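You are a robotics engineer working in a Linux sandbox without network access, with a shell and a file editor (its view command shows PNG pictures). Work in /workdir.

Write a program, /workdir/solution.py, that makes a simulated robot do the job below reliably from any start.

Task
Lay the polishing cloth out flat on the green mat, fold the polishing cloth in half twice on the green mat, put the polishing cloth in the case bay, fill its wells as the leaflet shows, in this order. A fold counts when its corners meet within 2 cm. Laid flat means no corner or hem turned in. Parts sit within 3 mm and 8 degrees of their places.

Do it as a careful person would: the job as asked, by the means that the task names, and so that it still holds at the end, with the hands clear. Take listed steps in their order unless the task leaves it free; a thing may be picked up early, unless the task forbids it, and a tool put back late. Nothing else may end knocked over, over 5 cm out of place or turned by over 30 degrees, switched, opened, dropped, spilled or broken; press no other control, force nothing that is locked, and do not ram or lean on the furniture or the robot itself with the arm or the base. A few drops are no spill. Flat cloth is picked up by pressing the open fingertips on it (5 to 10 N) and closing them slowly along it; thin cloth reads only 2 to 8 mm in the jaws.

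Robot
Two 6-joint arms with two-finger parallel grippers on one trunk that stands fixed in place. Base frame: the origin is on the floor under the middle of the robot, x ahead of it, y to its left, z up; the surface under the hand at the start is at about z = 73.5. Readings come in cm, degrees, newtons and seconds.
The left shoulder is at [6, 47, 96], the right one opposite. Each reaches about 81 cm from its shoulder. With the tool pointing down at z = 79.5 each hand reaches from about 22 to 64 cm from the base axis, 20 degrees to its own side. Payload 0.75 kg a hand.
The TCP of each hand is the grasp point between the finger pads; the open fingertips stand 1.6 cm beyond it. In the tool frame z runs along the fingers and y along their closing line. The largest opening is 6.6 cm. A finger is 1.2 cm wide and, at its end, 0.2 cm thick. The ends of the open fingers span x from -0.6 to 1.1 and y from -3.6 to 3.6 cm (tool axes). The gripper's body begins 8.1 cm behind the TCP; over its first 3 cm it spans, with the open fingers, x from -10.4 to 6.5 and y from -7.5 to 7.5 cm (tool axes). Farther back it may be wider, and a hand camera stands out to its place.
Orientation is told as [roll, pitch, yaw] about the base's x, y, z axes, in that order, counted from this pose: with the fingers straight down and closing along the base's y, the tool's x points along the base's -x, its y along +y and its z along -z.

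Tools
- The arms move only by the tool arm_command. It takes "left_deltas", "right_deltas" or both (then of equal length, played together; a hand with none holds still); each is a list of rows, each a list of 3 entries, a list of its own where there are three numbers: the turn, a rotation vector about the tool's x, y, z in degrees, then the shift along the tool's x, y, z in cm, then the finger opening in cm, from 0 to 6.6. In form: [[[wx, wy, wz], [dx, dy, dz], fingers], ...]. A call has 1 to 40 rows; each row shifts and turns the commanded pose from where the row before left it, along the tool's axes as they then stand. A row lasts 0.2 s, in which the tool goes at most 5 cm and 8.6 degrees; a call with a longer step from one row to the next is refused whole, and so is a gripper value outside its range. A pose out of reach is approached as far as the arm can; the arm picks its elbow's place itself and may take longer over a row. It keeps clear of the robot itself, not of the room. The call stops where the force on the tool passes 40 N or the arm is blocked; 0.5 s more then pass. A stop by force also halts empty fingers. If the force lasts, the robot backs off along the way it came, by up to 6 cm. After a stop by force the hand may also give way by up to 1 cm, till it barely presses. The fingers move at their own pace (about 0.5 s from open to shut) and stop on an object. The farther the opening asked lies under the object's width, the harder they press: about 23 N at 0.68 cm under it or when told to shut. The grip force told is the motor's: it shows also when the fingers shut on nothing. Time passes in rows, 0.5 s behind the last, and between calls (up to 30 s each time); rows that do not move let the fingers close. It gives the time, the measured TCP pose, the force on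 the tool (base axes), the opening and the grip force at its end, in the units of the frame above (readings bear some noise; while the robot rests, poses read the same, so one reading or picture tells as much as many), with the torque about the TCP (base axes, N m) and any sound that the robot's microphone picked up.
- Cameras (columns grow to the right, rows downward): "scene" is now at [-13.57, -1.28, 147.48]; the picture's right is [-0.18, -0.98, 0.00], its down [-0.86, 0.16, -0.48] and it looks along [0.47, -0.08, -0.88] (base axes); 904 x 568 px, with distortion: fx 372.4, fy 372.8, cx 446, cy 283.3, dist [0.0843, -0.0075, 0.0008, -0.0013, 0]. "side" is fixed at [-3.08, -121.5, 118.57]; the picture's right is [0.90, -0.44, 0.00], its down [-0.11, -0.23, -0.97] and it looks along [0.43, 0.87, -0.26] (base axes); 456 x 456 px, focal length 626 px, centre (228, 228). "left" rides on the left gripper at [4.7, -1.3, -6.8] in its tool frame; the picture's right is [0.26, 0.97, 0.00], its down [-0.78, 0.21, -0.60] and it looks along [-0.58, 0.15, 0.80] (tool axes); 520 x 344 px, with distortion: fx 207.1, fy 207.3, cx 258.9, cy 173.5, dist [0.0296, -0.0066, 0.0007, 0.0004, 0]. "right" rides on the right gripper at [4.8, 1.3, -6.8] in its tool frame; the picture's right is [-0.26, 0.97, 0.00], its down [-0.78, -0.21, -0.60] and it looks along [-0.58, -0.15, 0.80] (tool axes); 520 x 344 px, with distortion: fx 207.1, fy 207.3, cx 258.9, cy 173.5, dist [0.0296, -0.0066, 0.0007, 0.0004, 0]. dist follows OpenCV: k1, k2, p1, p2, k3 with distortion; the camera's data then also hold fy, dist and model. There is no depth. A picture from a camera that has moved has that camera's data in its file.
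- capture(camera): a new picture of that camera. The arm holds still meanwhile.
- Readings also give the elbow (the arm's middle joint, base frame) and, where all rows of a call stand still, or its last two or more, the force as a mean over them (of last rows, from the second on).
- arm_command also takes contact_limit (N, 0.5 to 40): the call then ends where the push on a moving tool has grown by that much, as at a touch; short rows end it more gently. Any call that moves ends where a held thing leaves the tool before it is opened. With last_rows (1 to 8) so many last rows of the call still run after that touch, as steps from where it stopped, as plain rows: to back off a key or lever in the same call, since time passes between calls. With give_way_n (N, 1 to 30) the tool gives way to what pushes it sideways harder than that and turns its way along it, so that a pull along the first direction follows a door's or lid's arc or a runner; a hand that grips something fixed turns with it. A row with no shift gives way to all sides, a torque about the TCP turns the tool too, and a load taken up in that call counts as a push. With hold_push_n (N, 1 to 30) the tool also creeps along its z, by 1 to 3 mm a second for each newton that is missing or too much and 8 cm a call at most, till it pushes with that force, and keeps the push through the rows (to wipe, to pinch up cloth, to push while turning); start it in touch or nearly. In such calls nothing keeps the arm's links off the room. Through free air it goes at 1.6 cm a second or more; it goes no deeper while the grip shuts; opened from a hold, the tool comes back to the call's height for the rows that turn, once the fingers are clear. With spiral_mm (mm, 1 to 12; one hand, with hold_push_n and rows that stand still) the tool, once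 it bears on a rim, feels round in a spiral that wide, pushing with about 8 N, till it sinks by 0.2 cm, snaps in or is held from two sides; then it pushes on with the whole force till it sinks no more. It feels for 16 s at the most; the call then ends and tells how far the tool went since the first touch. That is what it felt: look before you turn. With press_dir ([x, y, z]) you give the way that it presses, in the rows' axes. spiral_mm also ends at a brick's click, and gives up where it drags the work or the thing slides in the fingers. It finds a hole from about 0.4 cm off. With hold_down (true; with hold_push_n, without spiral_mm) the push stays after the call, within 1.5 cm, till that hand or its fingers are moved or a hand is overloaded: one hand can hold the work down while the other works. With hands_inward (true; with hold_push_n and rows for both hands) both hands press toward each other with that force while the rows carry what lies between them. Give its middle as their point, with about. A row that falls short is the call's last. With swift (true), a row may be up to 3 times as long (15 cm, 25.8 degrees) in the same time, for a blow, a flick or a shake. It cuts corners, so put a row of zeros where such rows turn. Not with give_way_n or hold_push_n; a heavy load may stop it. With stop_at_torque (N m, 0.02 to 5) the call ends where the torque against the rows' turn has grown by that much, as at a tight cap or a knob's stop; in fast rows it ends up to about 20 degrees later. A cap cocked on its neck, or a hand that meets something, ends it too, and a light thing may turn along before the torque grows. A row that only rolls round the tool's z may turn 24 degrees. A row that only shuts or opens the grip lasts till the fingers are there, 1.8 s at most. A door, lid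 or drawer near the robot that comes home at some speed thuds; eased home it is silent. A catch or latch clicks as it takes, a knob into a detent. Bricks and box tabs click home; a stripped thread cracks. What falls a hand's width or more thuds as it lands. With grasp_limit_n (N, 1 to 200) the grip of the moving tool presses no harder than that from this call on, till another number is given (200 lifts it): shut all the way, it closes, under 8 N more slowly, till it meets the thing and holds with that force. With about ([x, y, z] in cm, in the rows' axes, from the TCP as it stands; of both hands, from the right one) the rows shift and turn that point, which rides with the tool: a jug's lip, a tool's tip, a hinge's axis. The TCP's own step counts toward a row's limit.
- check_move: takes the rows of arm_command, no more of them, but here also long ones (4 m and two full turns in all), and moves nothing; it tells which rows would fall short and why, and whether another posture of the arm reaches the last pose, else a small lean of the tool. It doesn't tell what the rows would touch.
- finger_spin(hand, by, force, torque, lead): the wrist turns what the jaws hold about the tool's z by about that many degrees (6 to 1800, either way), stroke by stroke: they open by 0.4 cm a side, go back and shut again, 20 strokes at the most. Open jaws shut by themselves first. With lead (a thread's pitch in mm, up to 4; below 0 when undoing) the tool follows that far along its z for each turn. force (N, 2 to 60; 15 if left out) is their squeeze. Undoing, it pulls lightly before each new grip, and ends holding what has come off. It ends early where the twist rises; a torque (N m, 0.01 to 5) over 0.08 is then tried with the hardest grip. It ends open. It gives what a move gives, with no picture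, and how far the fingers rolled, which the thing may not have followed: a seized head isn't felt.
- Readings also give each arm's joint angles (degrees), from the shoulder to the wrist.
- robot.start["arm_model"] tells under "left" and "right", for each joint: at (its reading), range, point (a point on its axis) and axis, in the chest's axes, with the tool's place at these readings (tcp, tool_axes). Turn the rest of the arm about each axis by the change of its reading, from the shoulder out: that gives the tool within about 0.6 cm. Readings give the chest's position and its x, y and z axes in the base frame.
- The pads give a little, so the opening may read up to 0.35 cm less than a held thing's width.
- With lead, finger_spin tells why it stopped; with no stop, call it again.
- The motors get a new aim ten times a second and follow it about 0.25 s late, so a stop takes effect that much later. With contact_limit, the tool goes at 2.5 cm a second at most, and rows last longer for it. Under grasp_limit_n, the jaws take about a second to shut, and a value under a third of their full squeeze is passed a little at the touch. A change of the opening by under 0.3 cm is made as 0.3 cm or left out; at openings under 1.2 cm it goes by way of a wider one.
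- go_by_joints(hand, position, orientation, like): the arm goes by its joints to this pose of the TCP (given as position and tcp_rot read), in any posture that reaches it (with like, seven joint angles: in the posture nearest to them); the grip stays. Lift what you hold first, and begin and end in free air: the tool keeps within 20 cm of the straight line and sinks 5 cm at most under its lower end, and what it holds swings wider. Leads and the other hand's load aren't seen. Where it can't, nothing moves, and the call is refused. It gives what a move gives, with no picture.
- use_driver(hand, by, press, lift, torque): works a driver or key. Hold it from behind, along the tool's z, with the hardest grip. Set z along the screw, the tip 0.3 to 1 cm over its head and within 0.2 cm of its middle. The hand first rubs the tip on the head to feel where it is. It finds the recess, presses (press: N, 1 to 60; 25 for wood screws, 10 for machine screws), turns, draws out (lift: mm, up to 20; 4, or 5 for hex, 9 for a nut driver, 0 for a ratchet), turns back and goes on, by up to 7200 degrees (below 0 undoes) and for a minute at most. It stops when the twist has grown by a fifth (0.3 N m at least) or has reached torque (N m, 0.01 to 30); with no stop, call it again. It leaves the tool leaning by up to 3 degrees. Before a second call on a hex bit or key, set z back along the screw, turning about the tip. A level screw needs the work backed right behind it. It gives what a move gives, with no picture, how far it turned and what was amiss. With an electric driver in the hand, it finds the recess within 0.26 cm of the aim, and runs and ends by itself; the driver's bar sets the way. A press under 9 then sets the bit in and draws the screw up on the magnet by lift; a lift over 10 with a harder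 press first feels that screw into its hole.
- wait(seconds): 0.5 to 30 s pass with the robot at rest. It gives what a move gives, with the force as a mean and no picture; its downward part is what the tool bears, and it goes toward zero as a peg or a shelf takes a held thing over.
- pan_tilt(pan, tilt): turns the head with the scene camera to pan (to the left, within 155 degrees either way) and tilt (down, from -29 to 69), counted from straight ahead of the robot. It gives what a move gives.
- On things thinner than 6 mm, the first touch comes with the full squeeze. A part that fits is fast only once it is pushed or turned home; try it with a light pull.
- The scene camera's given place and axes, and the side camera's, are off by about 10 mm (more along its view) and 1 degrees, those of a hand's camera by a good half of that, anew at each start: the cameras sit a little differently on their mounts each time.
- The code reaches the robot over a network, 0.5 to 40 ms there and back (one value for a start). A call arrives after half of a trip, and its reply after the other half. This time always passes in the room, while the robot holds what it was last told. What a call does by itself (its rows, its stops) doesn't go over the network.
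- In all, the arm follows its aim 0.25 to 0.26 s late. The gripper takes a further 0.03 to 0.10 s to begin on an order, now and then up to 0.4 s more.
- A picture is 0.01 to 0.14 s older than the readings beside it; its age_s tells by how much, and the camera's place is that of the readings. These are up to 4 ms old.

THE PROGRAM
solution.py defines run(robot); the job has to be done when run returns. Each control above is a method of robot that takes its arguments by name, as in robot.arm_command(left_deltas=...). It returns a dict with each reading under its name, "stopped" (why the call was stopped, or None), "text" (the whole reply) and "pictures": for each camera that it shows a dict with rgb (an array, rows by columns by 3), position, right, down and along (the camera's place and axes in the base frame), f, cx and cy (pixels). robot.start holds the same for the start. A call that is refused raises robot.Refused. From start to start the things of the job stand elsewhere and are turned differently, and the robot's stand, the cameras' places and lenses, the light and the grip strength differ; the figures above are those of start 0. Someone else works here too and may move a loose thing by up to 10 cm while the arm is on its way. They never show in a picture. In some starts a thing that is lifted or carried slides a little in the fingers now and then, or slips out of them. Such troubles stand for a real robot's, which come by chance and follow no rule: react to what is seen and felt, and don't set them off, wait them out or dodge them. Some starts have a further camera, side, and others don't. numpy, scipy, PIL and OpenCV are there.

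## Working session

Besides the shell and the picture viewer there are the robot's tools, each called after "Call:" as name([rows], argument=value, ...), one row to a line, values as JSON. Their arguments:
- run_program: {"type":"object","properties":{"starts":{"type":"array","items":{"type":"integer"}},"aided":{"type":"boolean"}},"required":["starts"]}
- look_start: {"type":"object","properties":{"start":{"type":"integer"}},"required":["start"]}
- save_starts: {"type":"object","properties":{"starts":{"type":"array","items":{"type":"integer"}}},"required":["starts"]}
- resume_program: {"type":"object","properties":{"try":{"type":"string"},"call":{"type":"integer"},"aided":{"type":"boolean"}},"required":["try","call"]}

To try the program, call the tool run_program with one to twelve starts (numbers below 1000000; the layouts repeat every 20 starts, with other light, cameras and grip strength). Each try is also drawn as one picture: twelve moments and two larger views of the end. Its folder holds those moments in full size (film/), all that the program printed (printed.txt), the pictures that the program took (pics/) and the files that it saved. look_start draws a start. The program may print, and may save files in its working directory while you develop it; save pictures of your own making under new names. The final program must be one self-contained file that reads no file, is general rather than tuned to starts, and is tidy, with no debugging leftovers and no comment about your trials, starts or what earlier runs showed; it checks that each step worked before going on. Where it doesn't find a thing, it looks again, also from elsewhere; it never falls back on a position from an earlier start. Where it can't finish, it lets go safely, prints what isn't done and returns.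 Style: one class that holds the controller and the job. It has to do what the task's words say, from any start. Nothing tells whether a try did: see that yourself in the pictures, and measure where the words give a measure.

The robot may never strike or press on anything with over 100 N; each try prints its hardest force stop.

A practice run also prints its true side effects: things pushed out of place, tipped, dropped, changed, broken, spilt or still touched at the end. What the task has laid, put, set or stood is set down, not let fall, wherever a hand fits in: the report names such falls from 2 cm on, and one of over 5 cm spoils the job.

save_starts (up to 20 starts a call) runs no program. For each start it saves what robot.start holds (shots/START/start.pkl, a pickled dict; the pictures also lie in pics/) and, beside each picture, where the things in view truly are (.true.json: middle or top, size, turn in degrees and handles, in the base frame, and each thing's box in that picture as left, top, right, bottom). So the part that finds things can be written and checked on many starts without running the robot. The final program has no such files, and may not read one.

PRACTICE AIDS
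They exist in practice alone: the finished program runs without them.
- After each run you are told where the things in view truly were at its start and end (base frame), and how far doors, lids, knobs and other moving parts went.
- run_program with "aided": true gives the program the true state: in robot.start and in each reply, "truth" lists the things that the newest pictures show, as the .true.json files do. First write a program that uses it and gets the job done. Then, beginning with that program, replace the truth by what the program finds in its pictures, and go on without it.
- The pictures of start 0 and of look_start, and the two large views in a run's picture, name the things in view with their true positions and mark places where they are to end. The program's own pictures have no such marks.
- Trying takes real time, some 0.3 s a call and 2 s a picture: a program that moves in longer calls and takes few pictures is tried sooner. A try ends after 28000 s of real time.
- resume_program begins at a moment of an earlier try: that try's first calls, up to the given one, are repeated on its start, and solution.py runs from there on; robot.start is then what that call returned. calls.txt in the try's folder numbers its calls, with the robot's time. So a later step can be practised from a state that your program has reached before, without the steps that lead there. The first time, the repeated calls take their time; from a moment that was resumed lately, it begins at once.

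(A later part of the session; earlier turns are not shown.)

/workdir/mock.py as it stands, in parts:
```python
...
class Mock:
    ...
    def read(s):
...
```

```bash
cd /workdir && cat src/45_flat.py
```

```text
    # ----------------------------------------------------- laying it out flat

    def in_time(self, tries):
        """The tries for as long as there is time left for the cloth."""
        return takewhile(lambda _: self.reading["clock"] < PATIENCE, tries)

    def laying_line(self):
        """The y at which to lay the cloth, and the x up to which the hands then reach its far corners."""
        def rated(y):
            spot = self.corner_spot("right", {"tip": vec(self.mat[0] - 15.5, y - 15.5, MAT_Z), "yaw": 45}, INSET)
            x = self.farthest_hem(y)
            return (abs(y - self.mat[1]) + 4 * max(0, self.mat[0] + 12.5 - x)
                    + (20 if spot is None else abs(wrap(yaw_of(spot[1]) - 45, 180)) / 10)), y, x

        self.line = self.line or min(map(rated, self.mat[1] + np.arange(-2.4, 2.5, 0.8)))[1:]
        return self.line

    def farthest_hem(self, y):
        """The x up to which both hands can stroke out the far corners of a cloth whose middle is at y."""
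        for x in self.mat[0] + np.arange(13, -2, -0.5):
            points = {h: vec(x - 0.9, y + SIDE[h] * (CLOTH / 2 - 0.9), MAT_Z) for h in HANDS}
            if all(self.stroke_between(h, point, point) for h, point in points.items()):
                break
        return x

    def square_corners(self, sight):
        """The corners of a cloth that lies about square: far left, near left, near right, far right."""
        return [self.box_corner(sight, way) for way in (45, 135, 225, 315)]

    def is_flat(self, sight, lenience=0):
        corners = self.square_corners(sight)
        tips = np.array([c["tip"] for c in corners])
        hems = norm(tips - np.roll(tips, 1, 0))
        self.trace("flat? area %.0f hems %s angles %s blunt %s over %.1f" % (sight["area"], hems.round(1), np.round([c["angle"] for c in corners]), np.round([c["blunt"] for c in corners], 1), self.overhang(sight)), [])
        return (sight["area"] > 862 - 15 * lenience and hems.min() > 28.5 - lenience / 2
                and all(60 < c["angle"] < 105 and c["blunt"] < 0.8 + lenience / 4 for c in corners)
                and self.overhang(sight) < 0.6 + lenience and abs(wrap(heading(tips[0] - tips[1]))) < 15)

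    def is_nearly_flat(self, sight, pulled):
        """Whether pulling the far corners would do: they lie a little short, or the whole cloth lies too near."""
        corners = self.square_corners(sight)
        tips = np.array([c["tip"] for c in corners])
        hanging = tips[:, 0] < self.mat[0] - TABLE_EDGE + 1.5
        if hanging.any() and sight["area"] > max(600, 0.74 * np.prod(sight["sides"])):
            return True
        return (sight["area"] > (0.85 * np.prod(sight["sides"]) if hanging.any() else 740)
                and norm(tips - np.roll(tips, 1, 0))[[0, 2]].min() > 24.5
                and tips[[0, 3], 0].min() > min(self.mat[0] + 3.5, self.laying_line()[1] - 5)
                and all(hanging[i] or self.corner_doubt(corners[i]) < 1.5 for i in (1, 2))
                and all(self.own_doubt(c) < 2.5 and not (pulled and c["angle"] > 105) for c in corners[::3]))

    def held_doubts(self, corner):
        """The doubts with which this corner was taken, if a hand has just let go of it."""
        return [doubt for point, doubt in self.let_go_at if norm((corner["tip"] - point)[:2]) < 3.2]

    def tries_at(self, corner):
        return sum(norm(corner["tip"] - tip) < 1.5 for tip in self.tried)

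    def own_doubt(self, corner):
        """Like corner_doubt, but a good corner stays trusted however the fingers have bent it."""
        return min([self.corner_doubt(corner), 4] + [max(doubt, 0.9) for doubt in self.held_doubts(corner)])

    def drawing_goal(self):
        return vec(np.clip(self.mat[0] - 13, 34, 39), np.clip(self.mat[1] - 12, -5, 4), MAT_Z)

    def drag(self, hand, lift):
        """Bring the held corner down at the drawing goal, so that the cloth trails behind it.

        With lift, the cloth is first hung up and taken out over the mat.
        """
        goal = self.drawing_goal()
        if lift:
            point, yaw, _ = self.station(hand)
            run = self.on_mat(11, TABLE_END - 3) - goal if hand == "left" else vec(17, 14, 0)
            height = 36 if hand == "left" else 42
            tops = [goal + UP * height + run * share for share in np.arange(1, 0, -0.1)]
            top = next((p for p in tops if self.leaning(hand, p + toward(45) * 2, yaw, 30) is not None), tops[-1])
            self.carry([{hand: (at_height(point, MAT_Z + height), yaw, 0)}, {hand: (top, yaw, 30)}])
        back = heading(self.aim(hand)[0] - goal)
        self.carry([{hand: self.held_station(hand, at_height(goal + toward(back) * gap, z), back)}
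                    for gap, z in ((6, MAT_Z + 3), (2.5, MAT_Z + 0.8), (0, MAT_Z + 0.3))])
        self.trace("dragged", [hand])

    def draw_out(self, sight):
        """Draw the cloth across the mat by one corner, which straightens the hems that meet there.

        Best is a corner that points at the goal from afar, since the rest then stays behind and opens out.
        """
        goal = self.drawing_goal()

        def must_lift(hand, corner):
            way = corner["tip"] - goal
            return hand == "right" or norm(way) < 12 or abs(wrap(heading(way) - corner["yaw"])) > 110

        def cost(option):
            hand, c = option
            place = 5 if must_lift(hand, c) else max(0, (c["tip"] - goal) @ vec(1, 0.8, 0) - 14) / 6
            return min(self.corner_doubt(c), 4) + (hand == "right") + 3 * self.tries_at(c) + place

        options = [(h, c) for c in sight["corners"] for h in HANDS if self.corner_spot(h, c, INSET)]
        if not options or self.surface(sight["outline"].mean(0)) == FLOOR_Z:
            return self.open_square(sight)
        hand, corner = min(options, key=cost)
        self.trace("draw out %s" % (corner["tip"] - self.mat), [])
        if self.take_corners({hand: corner}):
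            self.drag(hand, must_lift(hand, corner))

    def hem_to_take(self, sight, wish, weight):
        """The two corners that look most like the ends of one hem: (cost, corners, way); or None.

        The way is 1 where the cloth lies ahead of that hem and -1 where behind; one against the wish costs weight.
        """
        options = []
        for left, right in permutations(sight["corners"], 2):
            hem = left["tip"] - right["tip"]
            if not 16 < norm(hem) < (33 if sight["area"] > 650 else 45) or abs(wrap(heading(hem) - 90)) > 75:
                continue
            line = right["tip"] + hem * np.linspace(0.1, 0.9, 9)[:, None]
            astray = norm(line[:, None] - sight["outline"]).min(1).max()
            way = -np.sign(np.cross(hem, sight["outline"].mean(0) - right["tip"])[2])
            cost = (sum(self.own_doubt(c) + 2 * self.tries_at(c) for c in (left, right)) + astray / 4
                    + max((28.5 - norm(hem)) / 3, min((norm(hem) - 29.5) * 1.2, 5), 0) + weight * (way != wish)
                    + 1.5 * (not self.held_doubts(left) + self.held_doubts(right)))
            options.append((cost, {"left": left, "right": right}, way))
        options.sort(key=lambda option: option[0])
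        return next((option for option in options if self.corner_spots(option[1], TIP_INSET)), None)

    def hem_stations(self, x, y, height, span, way, least=0):
        """Both hands on a hem that lies across at x, with the cloth toward way (1 ahead, -1 behind).

        A span wider than a hem reaches out to the left, away from the parts.
        """
        y += max(0, span - CLOTH) / 2
        return {h: self.held_station(h, vec(x, y + SIDE[h] * span / 2, MAT_Z + height), -SIDE[h] * (90 - 45 * way),
                                     least) for h in HANDS}

    def laying_path(self, span, way, brim):
        """The stations that lay the cloth down from its hanging height, trailing toward way; or None.

        Trailing behind, it is let down beside the table and drawn up over the edge, which smooths it. Trailing
        ahead, it is swung out and drawn a long way, which unrolls whatever is turned under; the held hem may
        end up to brim beyond the table's edge.
        """
        (y, farthest), height, x = self.laying_line(), CLOTH + 4 + 1.5 * way, self.mat[0]
        far, brink = min(x + 10.5, farthest - 2), x - TABLE_EDGE - 4
        nearest = next(at for at in np.arange(TRUNK_X + 1, x, 0.5)
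                       if all(self.leaning(h, vec(at - 0.5, y + SIDE[h] * 14, MAT_Z + 1)) is not None for h in HANDS))
        for short in np.arange(0, 15, 0.5):
            if way < 0:
                steps = ((x - 14, height, 25), (brink, height, 10), (brink, 20, 0), (brink + 12, 10, 0),
                         (far - short - 9, 3.5, 0), (far - short + 0.3, 1.8, 0), (far - short, 0.3, 0))
            else:
                out = x + 15 - short
                near = max(nearest, brink + max(6.5 - 2 * max(0, short - 1.5), 4 - brim))
                steps = ((out - 12, height, 25), (out, height, 25), (out - 10, 26, 20), (near + 8, 10, 0),
                         (near + 2, 4, 0), (near, 1.2, 0))
            path = [self.hem_stations(at, y, z, span, way, lean) for at, z, lean in steps]
            if self.ways_along(path[:2], 1) and self.ways_along(path[-2:], 1) and self.ways_along(path, 2):
                return path
        return None

    def lay_out(self, corners, way, brim=0):
        """Hang the cloth from two corners and lay it down trailing toward way; gives the way it was laid, or 0.

        Where they prove not to be the ends of a hem, it is drawn over the table's edge to bare true corners.
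        """
        path = self.take_corners(corners, TIP_INSET) and self.laying_path(CLOTH - 1, way, brim)
        if not path:
            return 0
        x, y, height = (path[0]["left"][0] + path[0]["right"][0]) / 2 - UP * (MAT_Z - 0.5)
        lifted = {h: (point + UP * 4, yaw, lean) for h, (point, yaw, lean) in zip(HANDS, map(self.station, HANDS))}
        gap = min(self.hand_gap() - 0.5, 25.5)
        if not (self.carry([lifted, self.hem_stations(x, y, CLOTH - 7, min(gap, 24), way, 25)], 3.5)
                and self.carry([self.hem_stations(x, y, height, gap, way, 25)], 1.4)):
            return 0
        span = self.draw_taut(lambda span: self.hem_stations(x, y, height, span, way, 25), gap + 1, 41.5, 3.45 + 0.35 * way)
        self.trace("hang %.1f way %d" % (span, way), HANDS)
        way = way if 25 < span < 31.5 else -1
        path = self.holds_all() and self.laying_path(span + 0.8, way, brim)
        legs = path and (((path[:3], 3), (path[3:], 2.2)) if way < 0 else ((path[:1], 1), (path[1:3], 4.6), (path[3:], 2.2)))
        if not (legs and all(self.carry(*leg) and self.holds_all() for leg in legs)):
            return 0
        self.trace("laid", HANDS)
        self.let_go(*HANDS, opening=3.6)
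        return way

    def stroke_between(self, hand, start, end):
        """How the shut fingertips can stroke the mat from start to end: (start, axes, end); or None."""
        far = max(start, end, key=lambda p: norm(p - self.shoulder[hand])) - UP * 1.2
        out = self.bearing(hand, far)
        for change in sorted(range(-90, 91, 30), key=abs):
            leaning = [turn(toward(out - 90) * lean) @ tool_axes(out + change) for lean in range(0, 47, 3)]
            leaning = [axes for axes in leaning if self.reaches(hand, far, axes, 1.5)]
            axes = next((axes for margin in (4, 2.5, 1.5) for axes in leaning if self.reaches(hand, far, axes, margin)), None)
            if axes is not None and min(self.clearance(p, axes, 0) for p in (start, end)) > 0.8:
                return start + UP * (0.1 + 0.49 * np.sin(np.radians(lean_of(axes)))), axes, end
        return None

    def corner_stroke(self, hand, corner, near, goal):
        """The stroke (start, axes, end) that brings a far corner to goal; None if there is none.

        Where the corner is out of reach, the fingertips push it ahead from a place on the side hem toward near.
        """
        inward = toward(-135 * SIDE[hand]) * 1.3
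        for back, short in [(0, 0), (0, 0.4), (0, 0.8)] + [(back, 0.4) for back in np.arange(1.5, 20, 1.5)]:
            aside = vec(0, -SIDE[hand] * min(back / 10, 0.7), 0)
            start = inward + aside + unit(near - corner["tip"]) * back if back else toward(corner["yaw"]) * 1.3
            stroke = self.stroke_between(hand, at_height(corner["tip"] + start, MAT_Z),
                                         goal + inward + aside - vec(back + short, 0, 0))
            if stroke is not None:
                return stroke
        return None

    def stroke(self, plan):
        """Press the shut fingertips on the cloth and slide them along {hand: (start, axes, end)}."""
        self.approach({h: (point + UP * 4.5, axes) for h, (point, axes, _) in plan.items()}, 0)
        self.touch_down({h: plan[h][:2] for h in plan})
        self.correct_touch({h: plan[h][:2] for h in plan}, 0.45)
        self.slide({h: plan[h][2] for h in plan})
        self.lift_off(*plan)

    def stroke_corners(self, corners, stroke_for):
        """Look closely at {hand: corner}, then stroke each as stroke_for(hand, corner) plans it."""
        plan = {h: stroke_for(h, corners[h]) for h in HANDS}
        if None in plan.values():
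            return
        self.approach({h: (point + UP * 6, axes) for h, (point, axes, _) in plan.items()}, OPEN)
        corners = {h: self.corner_from_hand(h, corners[h]) for h in HANDS}
        if None not in corners.values():
            plan = {h: stroke_for(h, corners[h]) or plan[h] for h in HANDS}
            self.trace("strokes %s" % [((p - self.mat)[:2].round(1), (e - self.mat)[:2].round(1)) for p, _, e in plan.values()], [])
            self.stroke(plan)

    def pull_corners(self, sight):
        """Stroke the far corners out to where they belong, which draws the whole cloth onto the mat.

        Where that is out of reach, corners that have just been let go are first smoothed as far as the hands get.
        """
        far_left, near_left, near_right, far_right = self.square_corners(sight)
        near = {"left": near_left["tip"], "right": near_right["tip"]}
        middle = vec(np.clip(max(tip[0] for tip in near.values()) + CLOTH + 0.2, self.mat[0] + 12.4, self.mat[0] + 17),
                     np.clip((near["left"] + near["right"])[1] / 2, self.mat[1] - 2.4, self.mat[1] + 2), MAT_Z)
        if self.held_doubts(far_right) and self.laying_line()[1] < self.mat[0] + 12:
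            middle[:2] = self.laying_line()[::-1]
        self.let_go_at = []
        corners = {h: dict(corner, tip=min(sight["outline"], key=lambda p: norm(p - corner["tip"])))
                   for h, corner in zip(HANDS, (far_left, far_right))}
        self.stroke_corners(corners, lambda h, corner: self.corner_stroke(
            h, corner, near[h], middle + vec(0, SIDE[h] * (CLOTH / 2 + 0.1), 0)))

    def is_rucked(self, sight):
        """Whether the far corners have been pushed far enough, but the near ones have followed too far."""
        tips = np.array([corner["tip"] for corner in self.square_corners(sight)]) - self.mat
        return (self.laying_line()[1] < self.mat[0] + 12 and tips[::3, 0].min() > 11
                and norm(tips[::3] - tips[1:3]).min() < CLOTH - 1.4)

    def draw_back(self, sight):
        """Stroke the near corners back, which takes the ruck out."""
        far_left, near_left, near_right, far_right = self.square_corners(sight)
        goals = {"left": far_left["tip"] - vec(CLOTH, 0, 0), "right": far_right["tip"] - vec(CLOTH, 0, 0)}
        self.stroke_corners({"left": near_left, "right": near_right}, lambda h, corner: self.stroke_between(
            h, *(at_height(tip + toward(-45 * SIDE[h]) * 1.8, MAT_Z) for tip in (corner["tip"], goals[h]))))

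    def spread_sides(self, sight):
        """Stroke the side hems apart a little behind the far corners, which opens the pleats left by the fingers."""
        far_left, near_left, near_right, far_right = (corner["tip"] for corner in self.square_corners(sight))
        across = unit(near_left - near_right)

        def strokes(edges):
            plan = {}
            for h, edge in edges.items():
                start = at_height(edge - across * SIDE[h] * 1.3, MAT_Z)
                end = start + across * (((near_left + near_right) / 2 - start) @ across + SIDE[h] * (CLOTH / 2 - 0.9))
                plan[h] = self.stroke_between(h, start, end)
            return None if None in plan.values() else plan

        places = [{"left": far_left + unit(near_left - far_left) * back, "right": far_right + unit(near_right - far_right) * back}
                  for back in (6, 7.5, 4.5, 9, 11)]
        edges = next(filter(strokes, places), None)
        if edges is None:
            return
        self.approach({h: (point + UP * 6, axes) for h, (point, axes, _) in strokes(edges).items()}, OPEN)
        found = {h: self.edge_near(self.look_placed(h), edges[h], -across * SIDE[h]) for h in HANDS}
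        if all(edge is not None for edge in found.values()):
            plan = strokes(found) or strokes(edges)
            if plan:
                self.trace("spread %s" % [((p - self.mat)[:2].round(1), (e - self.mat)[:2].round(1)) for p, _, e in plan.values()], [])
                self.stroke(plan)

    @staticmethod
    def is_doubled(sight):
        """Whether the cloth lies folded once, however rumpled, with its fold from left to right."""
        return sight["area"] > 330 and sight["sides"][0] < 19.5 and np.ptp(sight["outline"][:, 0]) < 26.5

    def open_strip(self, sight):
        """Lay a once folded cloth out by the corners of one layer, bared by a stroke; gives as lay_out does.

        Held by the upper layer it comes down with the same face up, so that a true crease guides the next fold.
        Held by the lower one it is turned over, which undoes a false crease.
        """
        corners = {h: self.box_corner(sight, 45 * SIDE[h]) for h in HANDS}
        ahead = toward(heading(corners["left"]["tip"] - corners["right"]["tip"]) - 90)
        places = ((5.2, 2.4), (1.4, 2.4)) if self.true_crease else ((2.1, 2.1), (4.8, 4.8))

        def strokes(hand):
            for more in range(5):
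                inward = np.cross(ahead, UP) * SIDE[hand]
                yield self.stroke_between(hand, *(at_height(corners[hand]["tip"] - ahead * back + inward * (inset + more), MAT_Z)
                                                  for back, inset in places))

        plan = {h: next(filter(None, strokes(h)), None) for h in HANDS}
        if None in plan.values():
            return 0
        self.stroke(plan)
        if self.true_crease:
            corners = {h: dict(corner, tip=corner["tip"] + ahead * 3.5) for h, corner in corners.items()}
        self.peek("bared")
        return self.lay_out(corners, -1)

    def open_square(self, sight):
        """Hang a twice folded cloth up, best by the top layer of its open corner, and draw it out."""
        corners = sorted((self.box_corner(sight, self.fold_heading + way) for way in (135, 225, 45, 315)), key=self.tries_at)
        for corner, inset, hand in product(corners, (2.3, 3.5, 5, 8, 11), HANDS):
            if all(self.corner_spot(hand, corner, inset + more) for more in (0, 0.8)):
                if self.take_corners({hand: corner}, inset):
                    self.drag(hand, True)
                return

    def unfold(self, sight):
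        """Open a cloth that lies folded; gives the way that it was laid out, or 0."""
        laid = 0
        if sight["area"] < 330:
            self.open_square(sight)
        elif self.is_doubled(sight):
            laid = self.open_strip(sight)
        self.put_down()
        return laid

    def smooth(self, laid, lenience):
        """Stroke the cloth for as long as it is nearly flat and gains by it; gives (the last sight, whether to stop there)."""
        scores, pulls = [], 0
        while True:
            sight = self.see_cloth()
            if sight is None or self.is_flat(sight, min(lenience + max(0, pulls - 1) / 2, 1.5)):
                return sight, True
            scores.append(sight["area"] - 15 * max(0, self.overhang(sight)))
            if sum(np.diff(scores) < 8) > 2 or len(scores) > 8 or not self.is_nearly_flat(sight, pulls):
                return sight, False
            if laid and min(c["angle"] for c in self.square_corners(sight)[::3]) < 77:
                laid = 0
                self.spread_sides(sight)
            elif self.is_rucked(sight):
                self.draw_back(sight)
            else:
                pulls += 1
                self.pull_corners(sight)

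    def lay_flat(self, laid):
        """Lay the cloth out till it is seen to lie flat on the mat; gives that sight, or None.

        laid is the way that it has just been laid out, or 0.
        """
        ways = [laid]
        for attempt in self.in_time(range(LAYINGS)):
            sight, over = self.smooth(ways[-1], attempt // 4 / 2)
            if over:
                return sight
            hem = None if self.is_doubled(sight) else self.hem_to_take(sight, -ways[-1] or -1, 6 if ways[-1] else 2)
            self.trace("hem %s" % (hem and (round(hem[0], 1), hem[2]),), [])
            if hem and hem[0] < (13 if self.tried else 2.5) and ways[-2:] != [hem[2]] * 2:
                ways.append(self.lay_out(*hem[1:], np.clip((sight["area"] - 550) / 25, -2, 7)))
            else:
                ways.append(0)
                self.draw_out(sight)
            self.put_down()
        return None
```

```bash
cd /workdir && python3 - <<'EOF'
p='src/45_flat.py'
t=open(p).read()
a='''        return sight["area"] > 330 and sight["sides"][0] < 19.5 and np.ptp(sight["outline"][:, 0]) < 26.5
'''
b='''        depth = 26.5 if sight["area"] > 0.85 * np.prod(sight["sides"]) else 21
        return sight["area"] > 330 and sight["sides"][0] < 19.5 and np.ptp(sight["outline"][:, 0]) < depth
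'''
assert a in t; t=t.replace(a,b)
a='min(lenience + max(0, pulls - 1) / 2, 1.5)'; b='min(lenience + max(pulls > 0, pulls - 1) / 2, 1.5)'
assert a in t; t=t.replace(a,b)
open(p,'w').write(t)
EOF
diff -r src_122 src; cat src/00_head.py; cat src/90_job.py
```

```text
diff -r src_122/00_head.py src/00_head.py
36a37
> FOLD_INSET = 0.63                   # how far from its fold the once folded cloth is pinched
diff -r src_122/45_flat.py src/45_flat.py
117c117
<             if norm(hem) < 16 or abs(wrap(heading(hem) - 90)) > 75:
---
>             if not 16 < norm(hem) < (33 if sight["area"] > 650 else 45) or abs(wrap(heading(hem) - 90)) > 75:
294c294,295
<         return sight["area"] > 330 and sight["sides"][0] < 19.5 and np.ptp(sight["outline"][:, 0]) < 21
---
>         depth = 26.5 if sight["area"] > 0.85 * np.prod(sight["sides"]) else 21
>         return sight["area"] > 330 and sight["sides"][0] < 19.5 and np.ptp(sight["outline"][:, 0]) < depth
305,310c306,318
<         plan = {h: self.stroke_between(h, *(at_height(corner["tip"] - ahead * back - np.cross(UP, ahead) * SIDE[h] * inset, MAT_Z)
<                                             for back, inset in places)) for h, corner in corners.items()}
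<         if None not in plan.values():
<             self.stroke(plan)
<             if self.true_crease:
<                 corners = {h: dict(corner, tip=corner["tip"] + ahead * 3.5) for h, corner in corners.items()}
---
> 
>         def strokes(hand):
>             for more in range(5):
>                 inward = np.cross(ahead, UP) * SIDE[hand]
>                 yield self.stroke_between(hand, *(at_height(corners[hand]["tip"] - ahead * back + inward * (inset + more), MAT_Z)
>                                                   for back, inset in places))
> 
>         plan = {h: next(filter(None, strokes(h)), None) for h in HANDS}
>         if None in plan.values():
>             return 0
>         self.stroke(plan)
>         if self.true_crease:
>             corners = {h: dict(corner, tip=corner["tip"] + ahead * 3.5) for h, corner in corners.items()}
338c346
<             if sight is None or self.is_flat(sight, min(lenience + max(0, pulls - 1) / 2, 1.5)):
---
>             if sight is None or self.is_flat(sight, min(lenience + max(pulls > 0, pulls - 1) / 2, 1.5)):
diff -r src_122/50_fold.py src/50_fold.py
86c86
<         for skew in (0, 10, 20, 30, 45) if first else ():
---
>         for skew in (0, 5, 10, 15, 20, 30, 45) if first else ():
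88c88
<                 second = self.level_spot(near, fold + toward(across) * 0.66, across - SIDE[near] * skew, least, 0, 1.7)
---
>                 second = self.level_spot(near, fold + toward(across) * FOLD_INSET, across - SIDE[near] * skew, least, 0, 1.7)
91c91
<                     effort = lean_of(first[1]) + skew + lean_of(second[1]) / 2 + 12 * max(0, 3 - apart) + 8 * (far == "right")
---
>                     effort = lean_of(first[1]) + 2 * skew + lean_of(second[1]) / 2 + 12 * max(0, 3 - apart) + 8 * (far == "right")
117c117,120
<         """Lift the flat cloth by the middles of its side hems and lay it down doubled; True if it was laid."""
---
>         """Lift the flat cloth by the middles of its side hems and lay it down doubled; True if it was laid.
> 
>         It is laid, turned a little if need be, where both hands can take it squarely for the second fold.
>         """
123,134c126,140
<         def path(end, span):
<             stations = self.ridge_path(end, 90, span, 180, 20)
<             return stations[:-1] + [self.ridge_stations(end, 90, span, 1.0)]
< 
<         def cost(end):
<             effort = min(self.strip_spots(end + vec(13.8, 0, 0), end - vec(1.4, 0, 0), h)[0] for h in HANDS)
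<             off = abs(end[1] - self.mat[1])
<             return min(effort, 200) + off + max(0, off - 3) * 8 + 40 * max(0, 1 - self.room_along(path(end, span + 0.5)))
< 
<         end = min((vec(max(self.mat[0] - 16.6, 32), self.mat[1] + y, MAT_Z) for y in (-3.6, -3, -2, -1, 0, 1, 2, 3, 3.6)), key=cost)
<         self.trace("strip at %s cost %.0f" % (end - self.mat, cost(end)), [])
<         if not self.carry([self.ridge_stations(centre, heading(across), span, z) for z in (8, 17)] + path(end, span)[:1], 1.7):
---
>         def path(place, span):
>             end, way = place
>             stations = self.ridge_path(end, way + 90, span, way + 180, 20)
>             return stations[:-1] + [self.ridge_stations(end, way + 90, span, 1.0)]
> 
>         def cost(place):
>             end, way = place
>             effort = min(self.strip_spots(end + toward(way) * 13.8, end - toward(way) * 1.4, h)[0] for h in HANDS)
>             off, room = abs(end[1] - self.mat[1]), self.room_along(path(place, span + 0.5))
>             return min(effort, 200) + way * 1.4 + off + max(0, off - 3) * 8 + 40 * max(0, 1 - room)
> 
>         place = min(((vec(max(self.mat[0] - 16.6, 32) + way / 4, self.mat[1] + y, MAT_Z), way)
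>                      for way in (0, 10, 15, 20) for y in (-3.6, -3, -2, -1, 0, 1, 2, 3, 3.6)), key=cost)
>         self.trace("R strip at %s %d cost %.0f" % ((place[0] - self.mat)[:2].round(1), place[1], cost(place)), [])
>         if not self.carry([self.ridge_stations(centre, heading(across), span, z) for z in (8, 17)] + path(place, span)[:1], 1.7):
136,137c142,143
<         span = self.draw_taut(lambda span: path(end, span)[0], span, span + 6, 1.9)
<         if not (self.holds_all() and self.carry(path(end, span)[1:], 3.5)):
---
>         span = self.draw_taut(lambda span: path(place, span)[0], span, span + 6, 1.9)
>         if not (self.holds_all() and self.carry(path(place, span)[1:], 3.5)):
247,248c253,254
<     def take_fold(self, sight, bite):
<         """Pinch the folded cloth bite deep at the middle of its last fold; gives (that middle, inward), or None.
---
>     def take_fold(self, sight):
>         """Pinch the folded cloth at the middle of its last fold; gives (that middle, inward), or None.
250c256
<         A pinch that misses the inner layer has only pulled at the top one, which is then stroked back.
---
>         The jaws have to hold the inner layer too; where they don't, the layers do not lie true.
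260c266
<         spot = None if middle is None else self.level_spot("right", middle + inward * (bite - 0.6) / 2, yaw, 0, 10)
---
>         spot = None if middle is None else self.level_spot("right", middle + inward * 0.7, yaw, 0, 10)
263,275c269,273
<         self.approach({"right": (spot[0] + UP * 4.5, spot[1])}, bite + 0.6)
<         if self.pinch({"right": spot}, 15) and self.reading["right_opening"] > 0.26 - 0.04 * self.lenience:
<             self.grip_turn["right"] = yaw_of(spot[1]) - heading(inward)
<             return middle, inward
<         self.put_down()
<         for hand in HANDS[::-1]:
<             stroke = self.stroke_between(hand, *(at_height(middle + inward * inset, MAT_Z) for inset in (9, 10.4)))
<             if stroke:
<                 if hand == "left":
<                     self.park("right")
<                 self.stroke({hand: stroke})
<                 break
<         return None
---
>         self.approach({"right": (spot[0] + UP * 4.5, spot[1])}, 2.6)
>         if not (self.pinch({"right": spot}, 15) and self.reading["right_opening"] > 0.26 - 0.04 * self.lenience):
>             return None
>         self.grip_turn["right"] = yaw_of(spot[1]) - heading(inward)
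>         return middle, inward
277c275
<     def stow_cloth(self, sight, bite):
---
>     def stow_cloth(self, sight):
282c280
<         taken = self.take_fold(sight, bite)
---
>         taken = self.take_fold(sight)
diff -r src_122/60_parts_sight.py src/60_parts_sight.py
194,195c194,195
<             if not self.find_part(camera, maps, name) and name == crooked:
<                 self.find_part(camera, maps, name, self.seat(name) + grid(3, 3, 0.5))
---
>             if not (name == crooked and self.find_part(camera, maps, name, self.seat(name) + grid(3, 3, 0.5))):
>                 self.find_part(camera, maps, name)
316c316
<         return likeness > 0.5 and norm(foot - self.seat(name)) > (1.2 if seen < 25 else 0.7 if "rings" in PARTS[name] else 0.3)
---
>         return likeness > 0.5 and norm(foot - self.seat(name)) > (1.2 if seen < 25 else 0.7 if "rings" in PARTS[name] else 0.45)
diff -r src_122/90_job.py src/90_job.py
6a7
>         angles = np.array([corner["angle"] for corner in self.square_corners(sight)]) - (104, 107, 107, 104)
8,9c9
<                 and 29 < length < 30.95 + self.lenience / 10
<                 and max(corner["angle"] for corner in self.square_corners(sight)) < 104 + 2 * self.lenience)
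---
>                 and 29 < length < 30.95 + self.lenience / 10 and angles.max() < 2 * self.lenience)
55,58c55
<         for bite in (2.0, 2.4, 2.8):
<             if sight and self.is_square(sight):
<                 sight = self.attempt(self.stow_cloth, sight, bite)
<         return sight
---
>         return self.attempt(self.stow_cloth, sight) if sight and self.is_square(sight) else sight
"""Lay out and fold a polishing cloth, put it in its case and fill the case's wells.

Lengths are in cm and angles in degrees, in the robot's base frame. A pose is
(point, axes) of the middle between the fingertips, where it truly is.
"""
import re
from itertools import permutations, product, takewhile

import cv2
import numpy as np
from scipy.optimize import least_squares
from scipy.spatial.transform import Rotation

HANDS = ("left", "right")
SIDE = {"left": 1, "right": -1}
OTHER = {"left": "right", "right": "left"}
UP = np.array([0.0, 0.0, 1.0])
TOOL_DOWN = np.diag([-1.0, 1.0, -1.0])
TIP = np.array([0.4, 0.0, 1.6])     # the fingertips, from the TCP in tool axes
UPPER_ARM, FOREARM, HAND = 30.6, 30.0, 20.0
TRUNK_X = 23.5                      # near the table the hands keep this far ahead of the robot's middle
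OPEN = 6.6
BODY = np.array([                   # boxes round the gripper, in tool axes from the fingertips
    [[-3.4, -7.5, -10.1], [2.6, 7.5, -6.6]],
    [[-10.8, -2.5, -14.6], [2.6, 2.5, -9.7]],
    [[2.6, -3.5, -11.0], [6.3, 3.5, -7.9]],
    [[-4.5, -4.5, -23.0], [4.5, 4.5, -10.0]]])
BODY_CORNERS = np.array([[box[i, 0], box[j, 1], box[k, 2]] for box in BODY for i, j, k in np.ndindex(2, 2, 2)])

TABLE_Z = 73.5
MAT_Z = 73.7
TRAVEL_Z = 88.0                     # fingertips at this height clear all that stands on the table
TABLE_EDGE, TABLE_END = 24.0, 38.0  # from the mat's middle toward the robot, and to the left
MAT = 37.0                          # side of the green mat
CLOTH = 30.0                        # side of the cloth
INSET, TIP_INSET = 1.1, 0.65        # how far from its tip a corner is pinched: to drag, and to hang a hem flat
FOLD_INSET = 0.63                   # how far from its fold the once folded cloth is pinched
ROUNDS = 12                         # how often the cloth is laid out and folded at the most
LAYINGS = 30                        # how often it is taken up in one round to get it flat
PATIENCE = 2000                     # seconds after which the cloth is not taken up again
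ROLL = 33                           # how far the hands tip over as they lay the second fold down
CASE_Z = 75.7                       # top of the case's block of wells
FLOOR_Z = 73.9                      # floor of the wells and the bay
WELL_DEPTH = 1.68                   # below the chamfer
BAY = np.array([0.0, 5.0, 0.0])     # the bay's middle, in the case's axes

# The parts in the leaflet's order. well: x, y and radius in the case's axes; grip: the fingertips' height
# over the foot; bands: (bottom, top, radius, colour) from the foot up; rings: (height, radius, half the arc)
# of the edges that the camera of the holding hand sees.
PARTS = {
    "dust blower": {
        "well": (7.2, -12.1, 1.27), "grip": 3.5,
        "bands": ((0, 3.4, 1.2, "red"), (3.4, 5.7, 1.8, "red"), (5.7, 8.8, 0.3, None))},
    "lens spray": {
        "well": (7.2, -7.1, 1.47), "grip": 3.6,
        "bands": ((0, 2.8, 1.4, None), (2.8, 6.4, 1.4, "cool"), (6.4, 8.8, 0.9, "blue")),
        "rings": ((0, 1.4, 70), (2.37, 1.41, 70), (5.0, 1.41, 60), (6.26, 0.94, 80), (8.8, 0.8, 180))},
    "dusting brush": {
        "well": (1.82, -12.1, 1.02), "grip": 2.8,
        "bands": ((0, 4.0, 0.95, "dark"), (4.0, 5.3, 0.8, None), (5.3, 7.2, 0.95, "brown")),
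        "rings": ((0, 0.95, 70), (4.1, 0.8, 70), (5.3, 0.74, 70), (7.2, 0.68, 180))},
    "swab tube": {
        "well": (1.82, -7.1, 1.17), "grip": 4.2,
        "bands": ((0, 2.2, 1.1, None), (2.2, 4.9, 1.1, "dark"), (4.9, 6.5, 1.1, None), (6.5, 7.6, 1.15, "yellow")),
        "rings": ((0, 1.1, 70), (2.53, 1.11, 70), (5.1, 1.11, 60), (6.35, 1.16, 60), (7.55, 1.17, 180))},
    "grease pot": {
        "well": (-2.58, -9.6, 1.88), "grip": 2.1,
        "bands": ((0, 2.6, 1.78, None), (2.6, 3.6, 1.85, "slate")),
        "rings": ((0, 1.8, 60), (2.6, 1.86, 60), (3.6, 1.85, 180))},
    "green filter": {
        "well": (-7.2, -12.1, 1.69), "grip": 1.9,
        "bands": ((0, 3.2, 1.6, "green"),), "rings": ((0, 1.6, 60), (3.2, 1.6, 180))},
    "red filter": {
        "well": (-7.2, -7.1, 1.69), "grip": 1.9,
        "bands": ((0, 3.2, 1.6, "red"),), "rings": ((0, 1.6, 60), (3.2, 1.6, 180))}}

BLOWER = (  # the outlines of the held dust blower's stem, bulb and nozzle, as (height, radius)
    ((0, 1.21), (0.05, 1.26), (2.5, 1.26)),
    ((2.5, 1.36), (3.2, 1.76), (4.2, 1.94), (5.2, 1.78), (5.7, 1.48), (6.2, 1.13), (7, 0.35)),
    ((7, 0.32), (8.68, 0.32), (8.8, 0.2)))
BULB, SQUEEZE = 4.4, 0.835          # the height of the bulb's middle, and how much narrower the pads make it

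STEPS = ["lay the cloth flat", "fold it twice", "put it in the bay"] + ["seat the " + name for name in PARTS]


def vec(*values):
    return np.array(values, float)


def norm(v):
    return np.linalg.norm(v, axis=-1)


def unit(v):
    return v / np.maximum(norm(v), 1e-9)[..., None]


def turn(rotvec):
    return Rotation.from_rotvec(rotvec, degrees=True).as_matrix()


def rotvec(matrix):
    return Rotation.from_matrix(matrix).as_rotvec(degrees=True)


def heading(v):
    return np.degrees(np.arctan2(v[1], v[0]))


def toward(angle):
    return vec(np.cos(np.radians(angle)), np.sin(np.radians(angle)), 0)


def wrap(angle, period=360.0):
    return (angle + period / 2) % period - period / 2


def above(value, limit, width):
    """A soft test: 0 well under the limit, 1 well over it."""
    return np.clip((value - limit) / width + 0.5, 0, 1)


def at_height(point, z):
    return vec(point[0], point[1], z)


def grid(half_x, half_y, step):
    """Level offsets round the origin."""
    x, y = np.meshgrid(*(np.arange(-half, half + step / 2, step) for half in (half_x, half_y)))
    return np.stack([x.ravel(), y.ravel(), np.zeros(x.size)], -1)


def yaw_of(axes):
    """The yaw of a tool once it is stood upright the shortest way."""
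    upright = turn(unit(np.cross(axes[:, 2], -UP)) * lean_of(axes)) @ axes
    return heading(-upright[:, 0])


def lean_of(axes):
    return np.degrees(np.arccos(np.clip(-axes[2, 2], -1, 1)))


def tool_axes(yaw, lean=0.0):
    """Fingers down, leaning forward along yaw, closing level and across it."""
    return turn(UP * yaw) @ turn(vec(0, -lean, 0)) @ TOOL_DOWN


class Job:
    """The controller and the job."""

    def __init__(self, robot):
        self.robot = robot
        self.reading = robot.start
        self.shoulder = {h: np.add(robot.start["arm_model"][h]["point"][1], robot.start["chest position"])
                         for h in HANDS}
        self.command = {h: self.read_tcp(h) for h in HANDS}
        self.opening = {h: OPEN for h in HANDS}
        self.arm_errors = {h: [] for h in HANDS}
        self.told_mount, self.mount = {}, {}
        for h in HANDS:
            camera = self.camera_of(robot.start["pictures"][h])
            point, axes = self.command[h]
            self.told_mount[h] = (axes.T @ (camera["at"] - point) - TIP, axes.T @ camera["axes"])
            self.mount[h] = self.told_mount[h]
        self.gains = {name: np.ones(3) for name in HANDS + ("scene",)}
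        self.head_error, self.gaze, self.glancing = np.zeros(6), None, False
        self.mat, self.mat_axes = None, np.eye(3)
        self.grip_turn = {h: 0 for h in HANDS}
        self.grip_doubt = {h: np.inf for h in HANDS}
        self.let_go_at, self.tried = [], []
        self.line, self.fold_heading, self.true_crease, self.lenience = None, 0, False, 0
        self.held, self.lean = None, 0
        self.case, self.case_axes = None, np.eye(3)
        self.places = {}
        self.seated = []
        self.done = []


    # ---------------------------------------------------------------- the job

    def is_strip(self, sight):
        """Whether the once folded cloth has the outline that it has where its corners meet."""
        width, length = sight["sides"]
        angles = np.array([corner["angle"] for corner in self.square_corners(sight)]) - (104, 107, 107, 104)
        return (428 - 3 * self.lenience < sight["area"] < 456 + 4 * self.lenience and width < 15.75 + self.lenience / 4
                and 29 < length < 30.95 + self.lenience / 10 and angles.max() < 2 * self.lenience)

    def is_square(self, sight):
        """Whether the twice folded cloth lies on the mat with the outline that it has where its corners meet."""
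        return (abs(sight["area"] - 227) < 16 + 3 * self.lenience and sight["sides"][1] < 16.2 + self.lenience / 4
                and self.overhang(sight) < 2)

    def is_in_bay(self, sight):
        if self.overhang(sight) < 2 or not self.survey():
            return False
        local = (sight["outline"] - self.bay()) @ self.case_axes
        self.trace("R in bay: area %.0f from %s to %s" % (sight["area"], local.min(0)[:2], local.max(0)[:2]), [])
        return sight["area"] > 120 and np.percentile(np.abs(local[:, :2]).max(1), 90) < 10.4

    def corners_meet(self):
        """Whether a close look into the bay shows one square corner at the cloth's open end, and no layer set back."""
        point = self.in_case(0, 4, FLOOR_Z + 16)
        axes = self.leaning("right", point, 60)
        if axes is None:
            return False
        self.approach({"right": (point, axes)}, OPEN)
        camera = self.look("right")
        outline = self.cloth_outline(camera, self.bay(), FLOOR_Z + 0.4)
        if outline is None:
            return False
        sight = self.sight_of(outline)
        corner = self.box_corner(sight, 45)
        step = self.layer_step(camera, sight["outline"], 90 + wrap(heading(sight["box"][1] - sight["box"][0]), 90))
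        self.trace("R neat? step %.2f angle %.0f blunt %.1f sides %s" % (step, corner["angle"], corner["blunt"], np.round(sight["sides"], 1)), [])
        self.last_camera = camera
        return step < 0.85 and corner["angle"] < 98 and corner["blunt"] < 0.8 and sight["sides"][1] < 16.5

    def attempt(self, step, *arguments):
        """Do one step with the cloth, lay down what is still held and look at the outcome."""
        step(*arguments)
        self.put_down()
        return self.see_cloth()

    def fold_and_stow(self, sight):
        """Go on from the flat cloth for as long as each step comes out right; gives the last sight of it."""
        self.fold_heading = -90
        sight = self.attempt(self.fold_once, sight)
        self.true_crease = bool(sight) and self.is_strip(sight)
        for _ in range(2):
            if sight and self.is_strip(sight):
                sight = self.attempt(self.fold_again, sight)
        return self.attempt(self.stow_cloth, sight) if sight and self.is_square(sight) else sight

    def do_cloth(self):
        """Lay the cloth flat, fold it twice and stow it; a fold that is amiss is opened and made anew."""
        sight = None
        for count in self.in_time(range(ROUNDS)):
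            self.lenience = min(count // 2, 3)
            sight = self.lay_flat(self.unfold(sight) if sight else 0)
            self.done = STEPS[:1] if sight else []
            sight = sight and self.fold_and_stow(sight)
            if sight is None:
                return False
            if self.is_in_bay(sight):
                self.done.append(STEPS[2])
                if self.corners_meet():
                    self.done.append(STEPS[1])
                    break
        return STEPS[2] in self.done

    def fill_well(self, name):
        """Take a part to its well and see that it stands in it; what goes wrong is tried again."""
        home, crooked = None, None
        for _ in range(6):
            if not (self.survey(crooked=crooked) and (name in self.places or self.look_round(name))):
                continue
            home = self.places[name][0] if home is None else home
            try:
                if self.take_part(name) and self.insert_part(name):
                    self.seated.append(name)
                    if not self.stands_crooked(name):
                        return True
                    crooked = self.seated.pop()
            finally:
                if self.held:
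                    self.stand_back(name, home)
        return False

    def work(self):
        """Do the steps in their order, up to the first one that cannot be done."""
        self.park()
        if self.calibrate_head() and all(map(self.calibrate_arm, HANDS)) and self.survey() and self.do_cloth():
            self.done += ["seat the " + name for name in takewhile(self.fill_well, PARTS)]

    def run(self):
        """Do the job; however it ends, let go, draw the hands back and tell what is not done."""
        try:
            self.work()
        except self.robot.Refused as refusal:
            print("The robot refused a call:", refusal)
        finally:
            self.put_down()
            self.park()
            missing = [step for step in STEPS if step not in self.done]
            print("Not done: " + "; ".join(missing) if missing else "All steps are done.")
```

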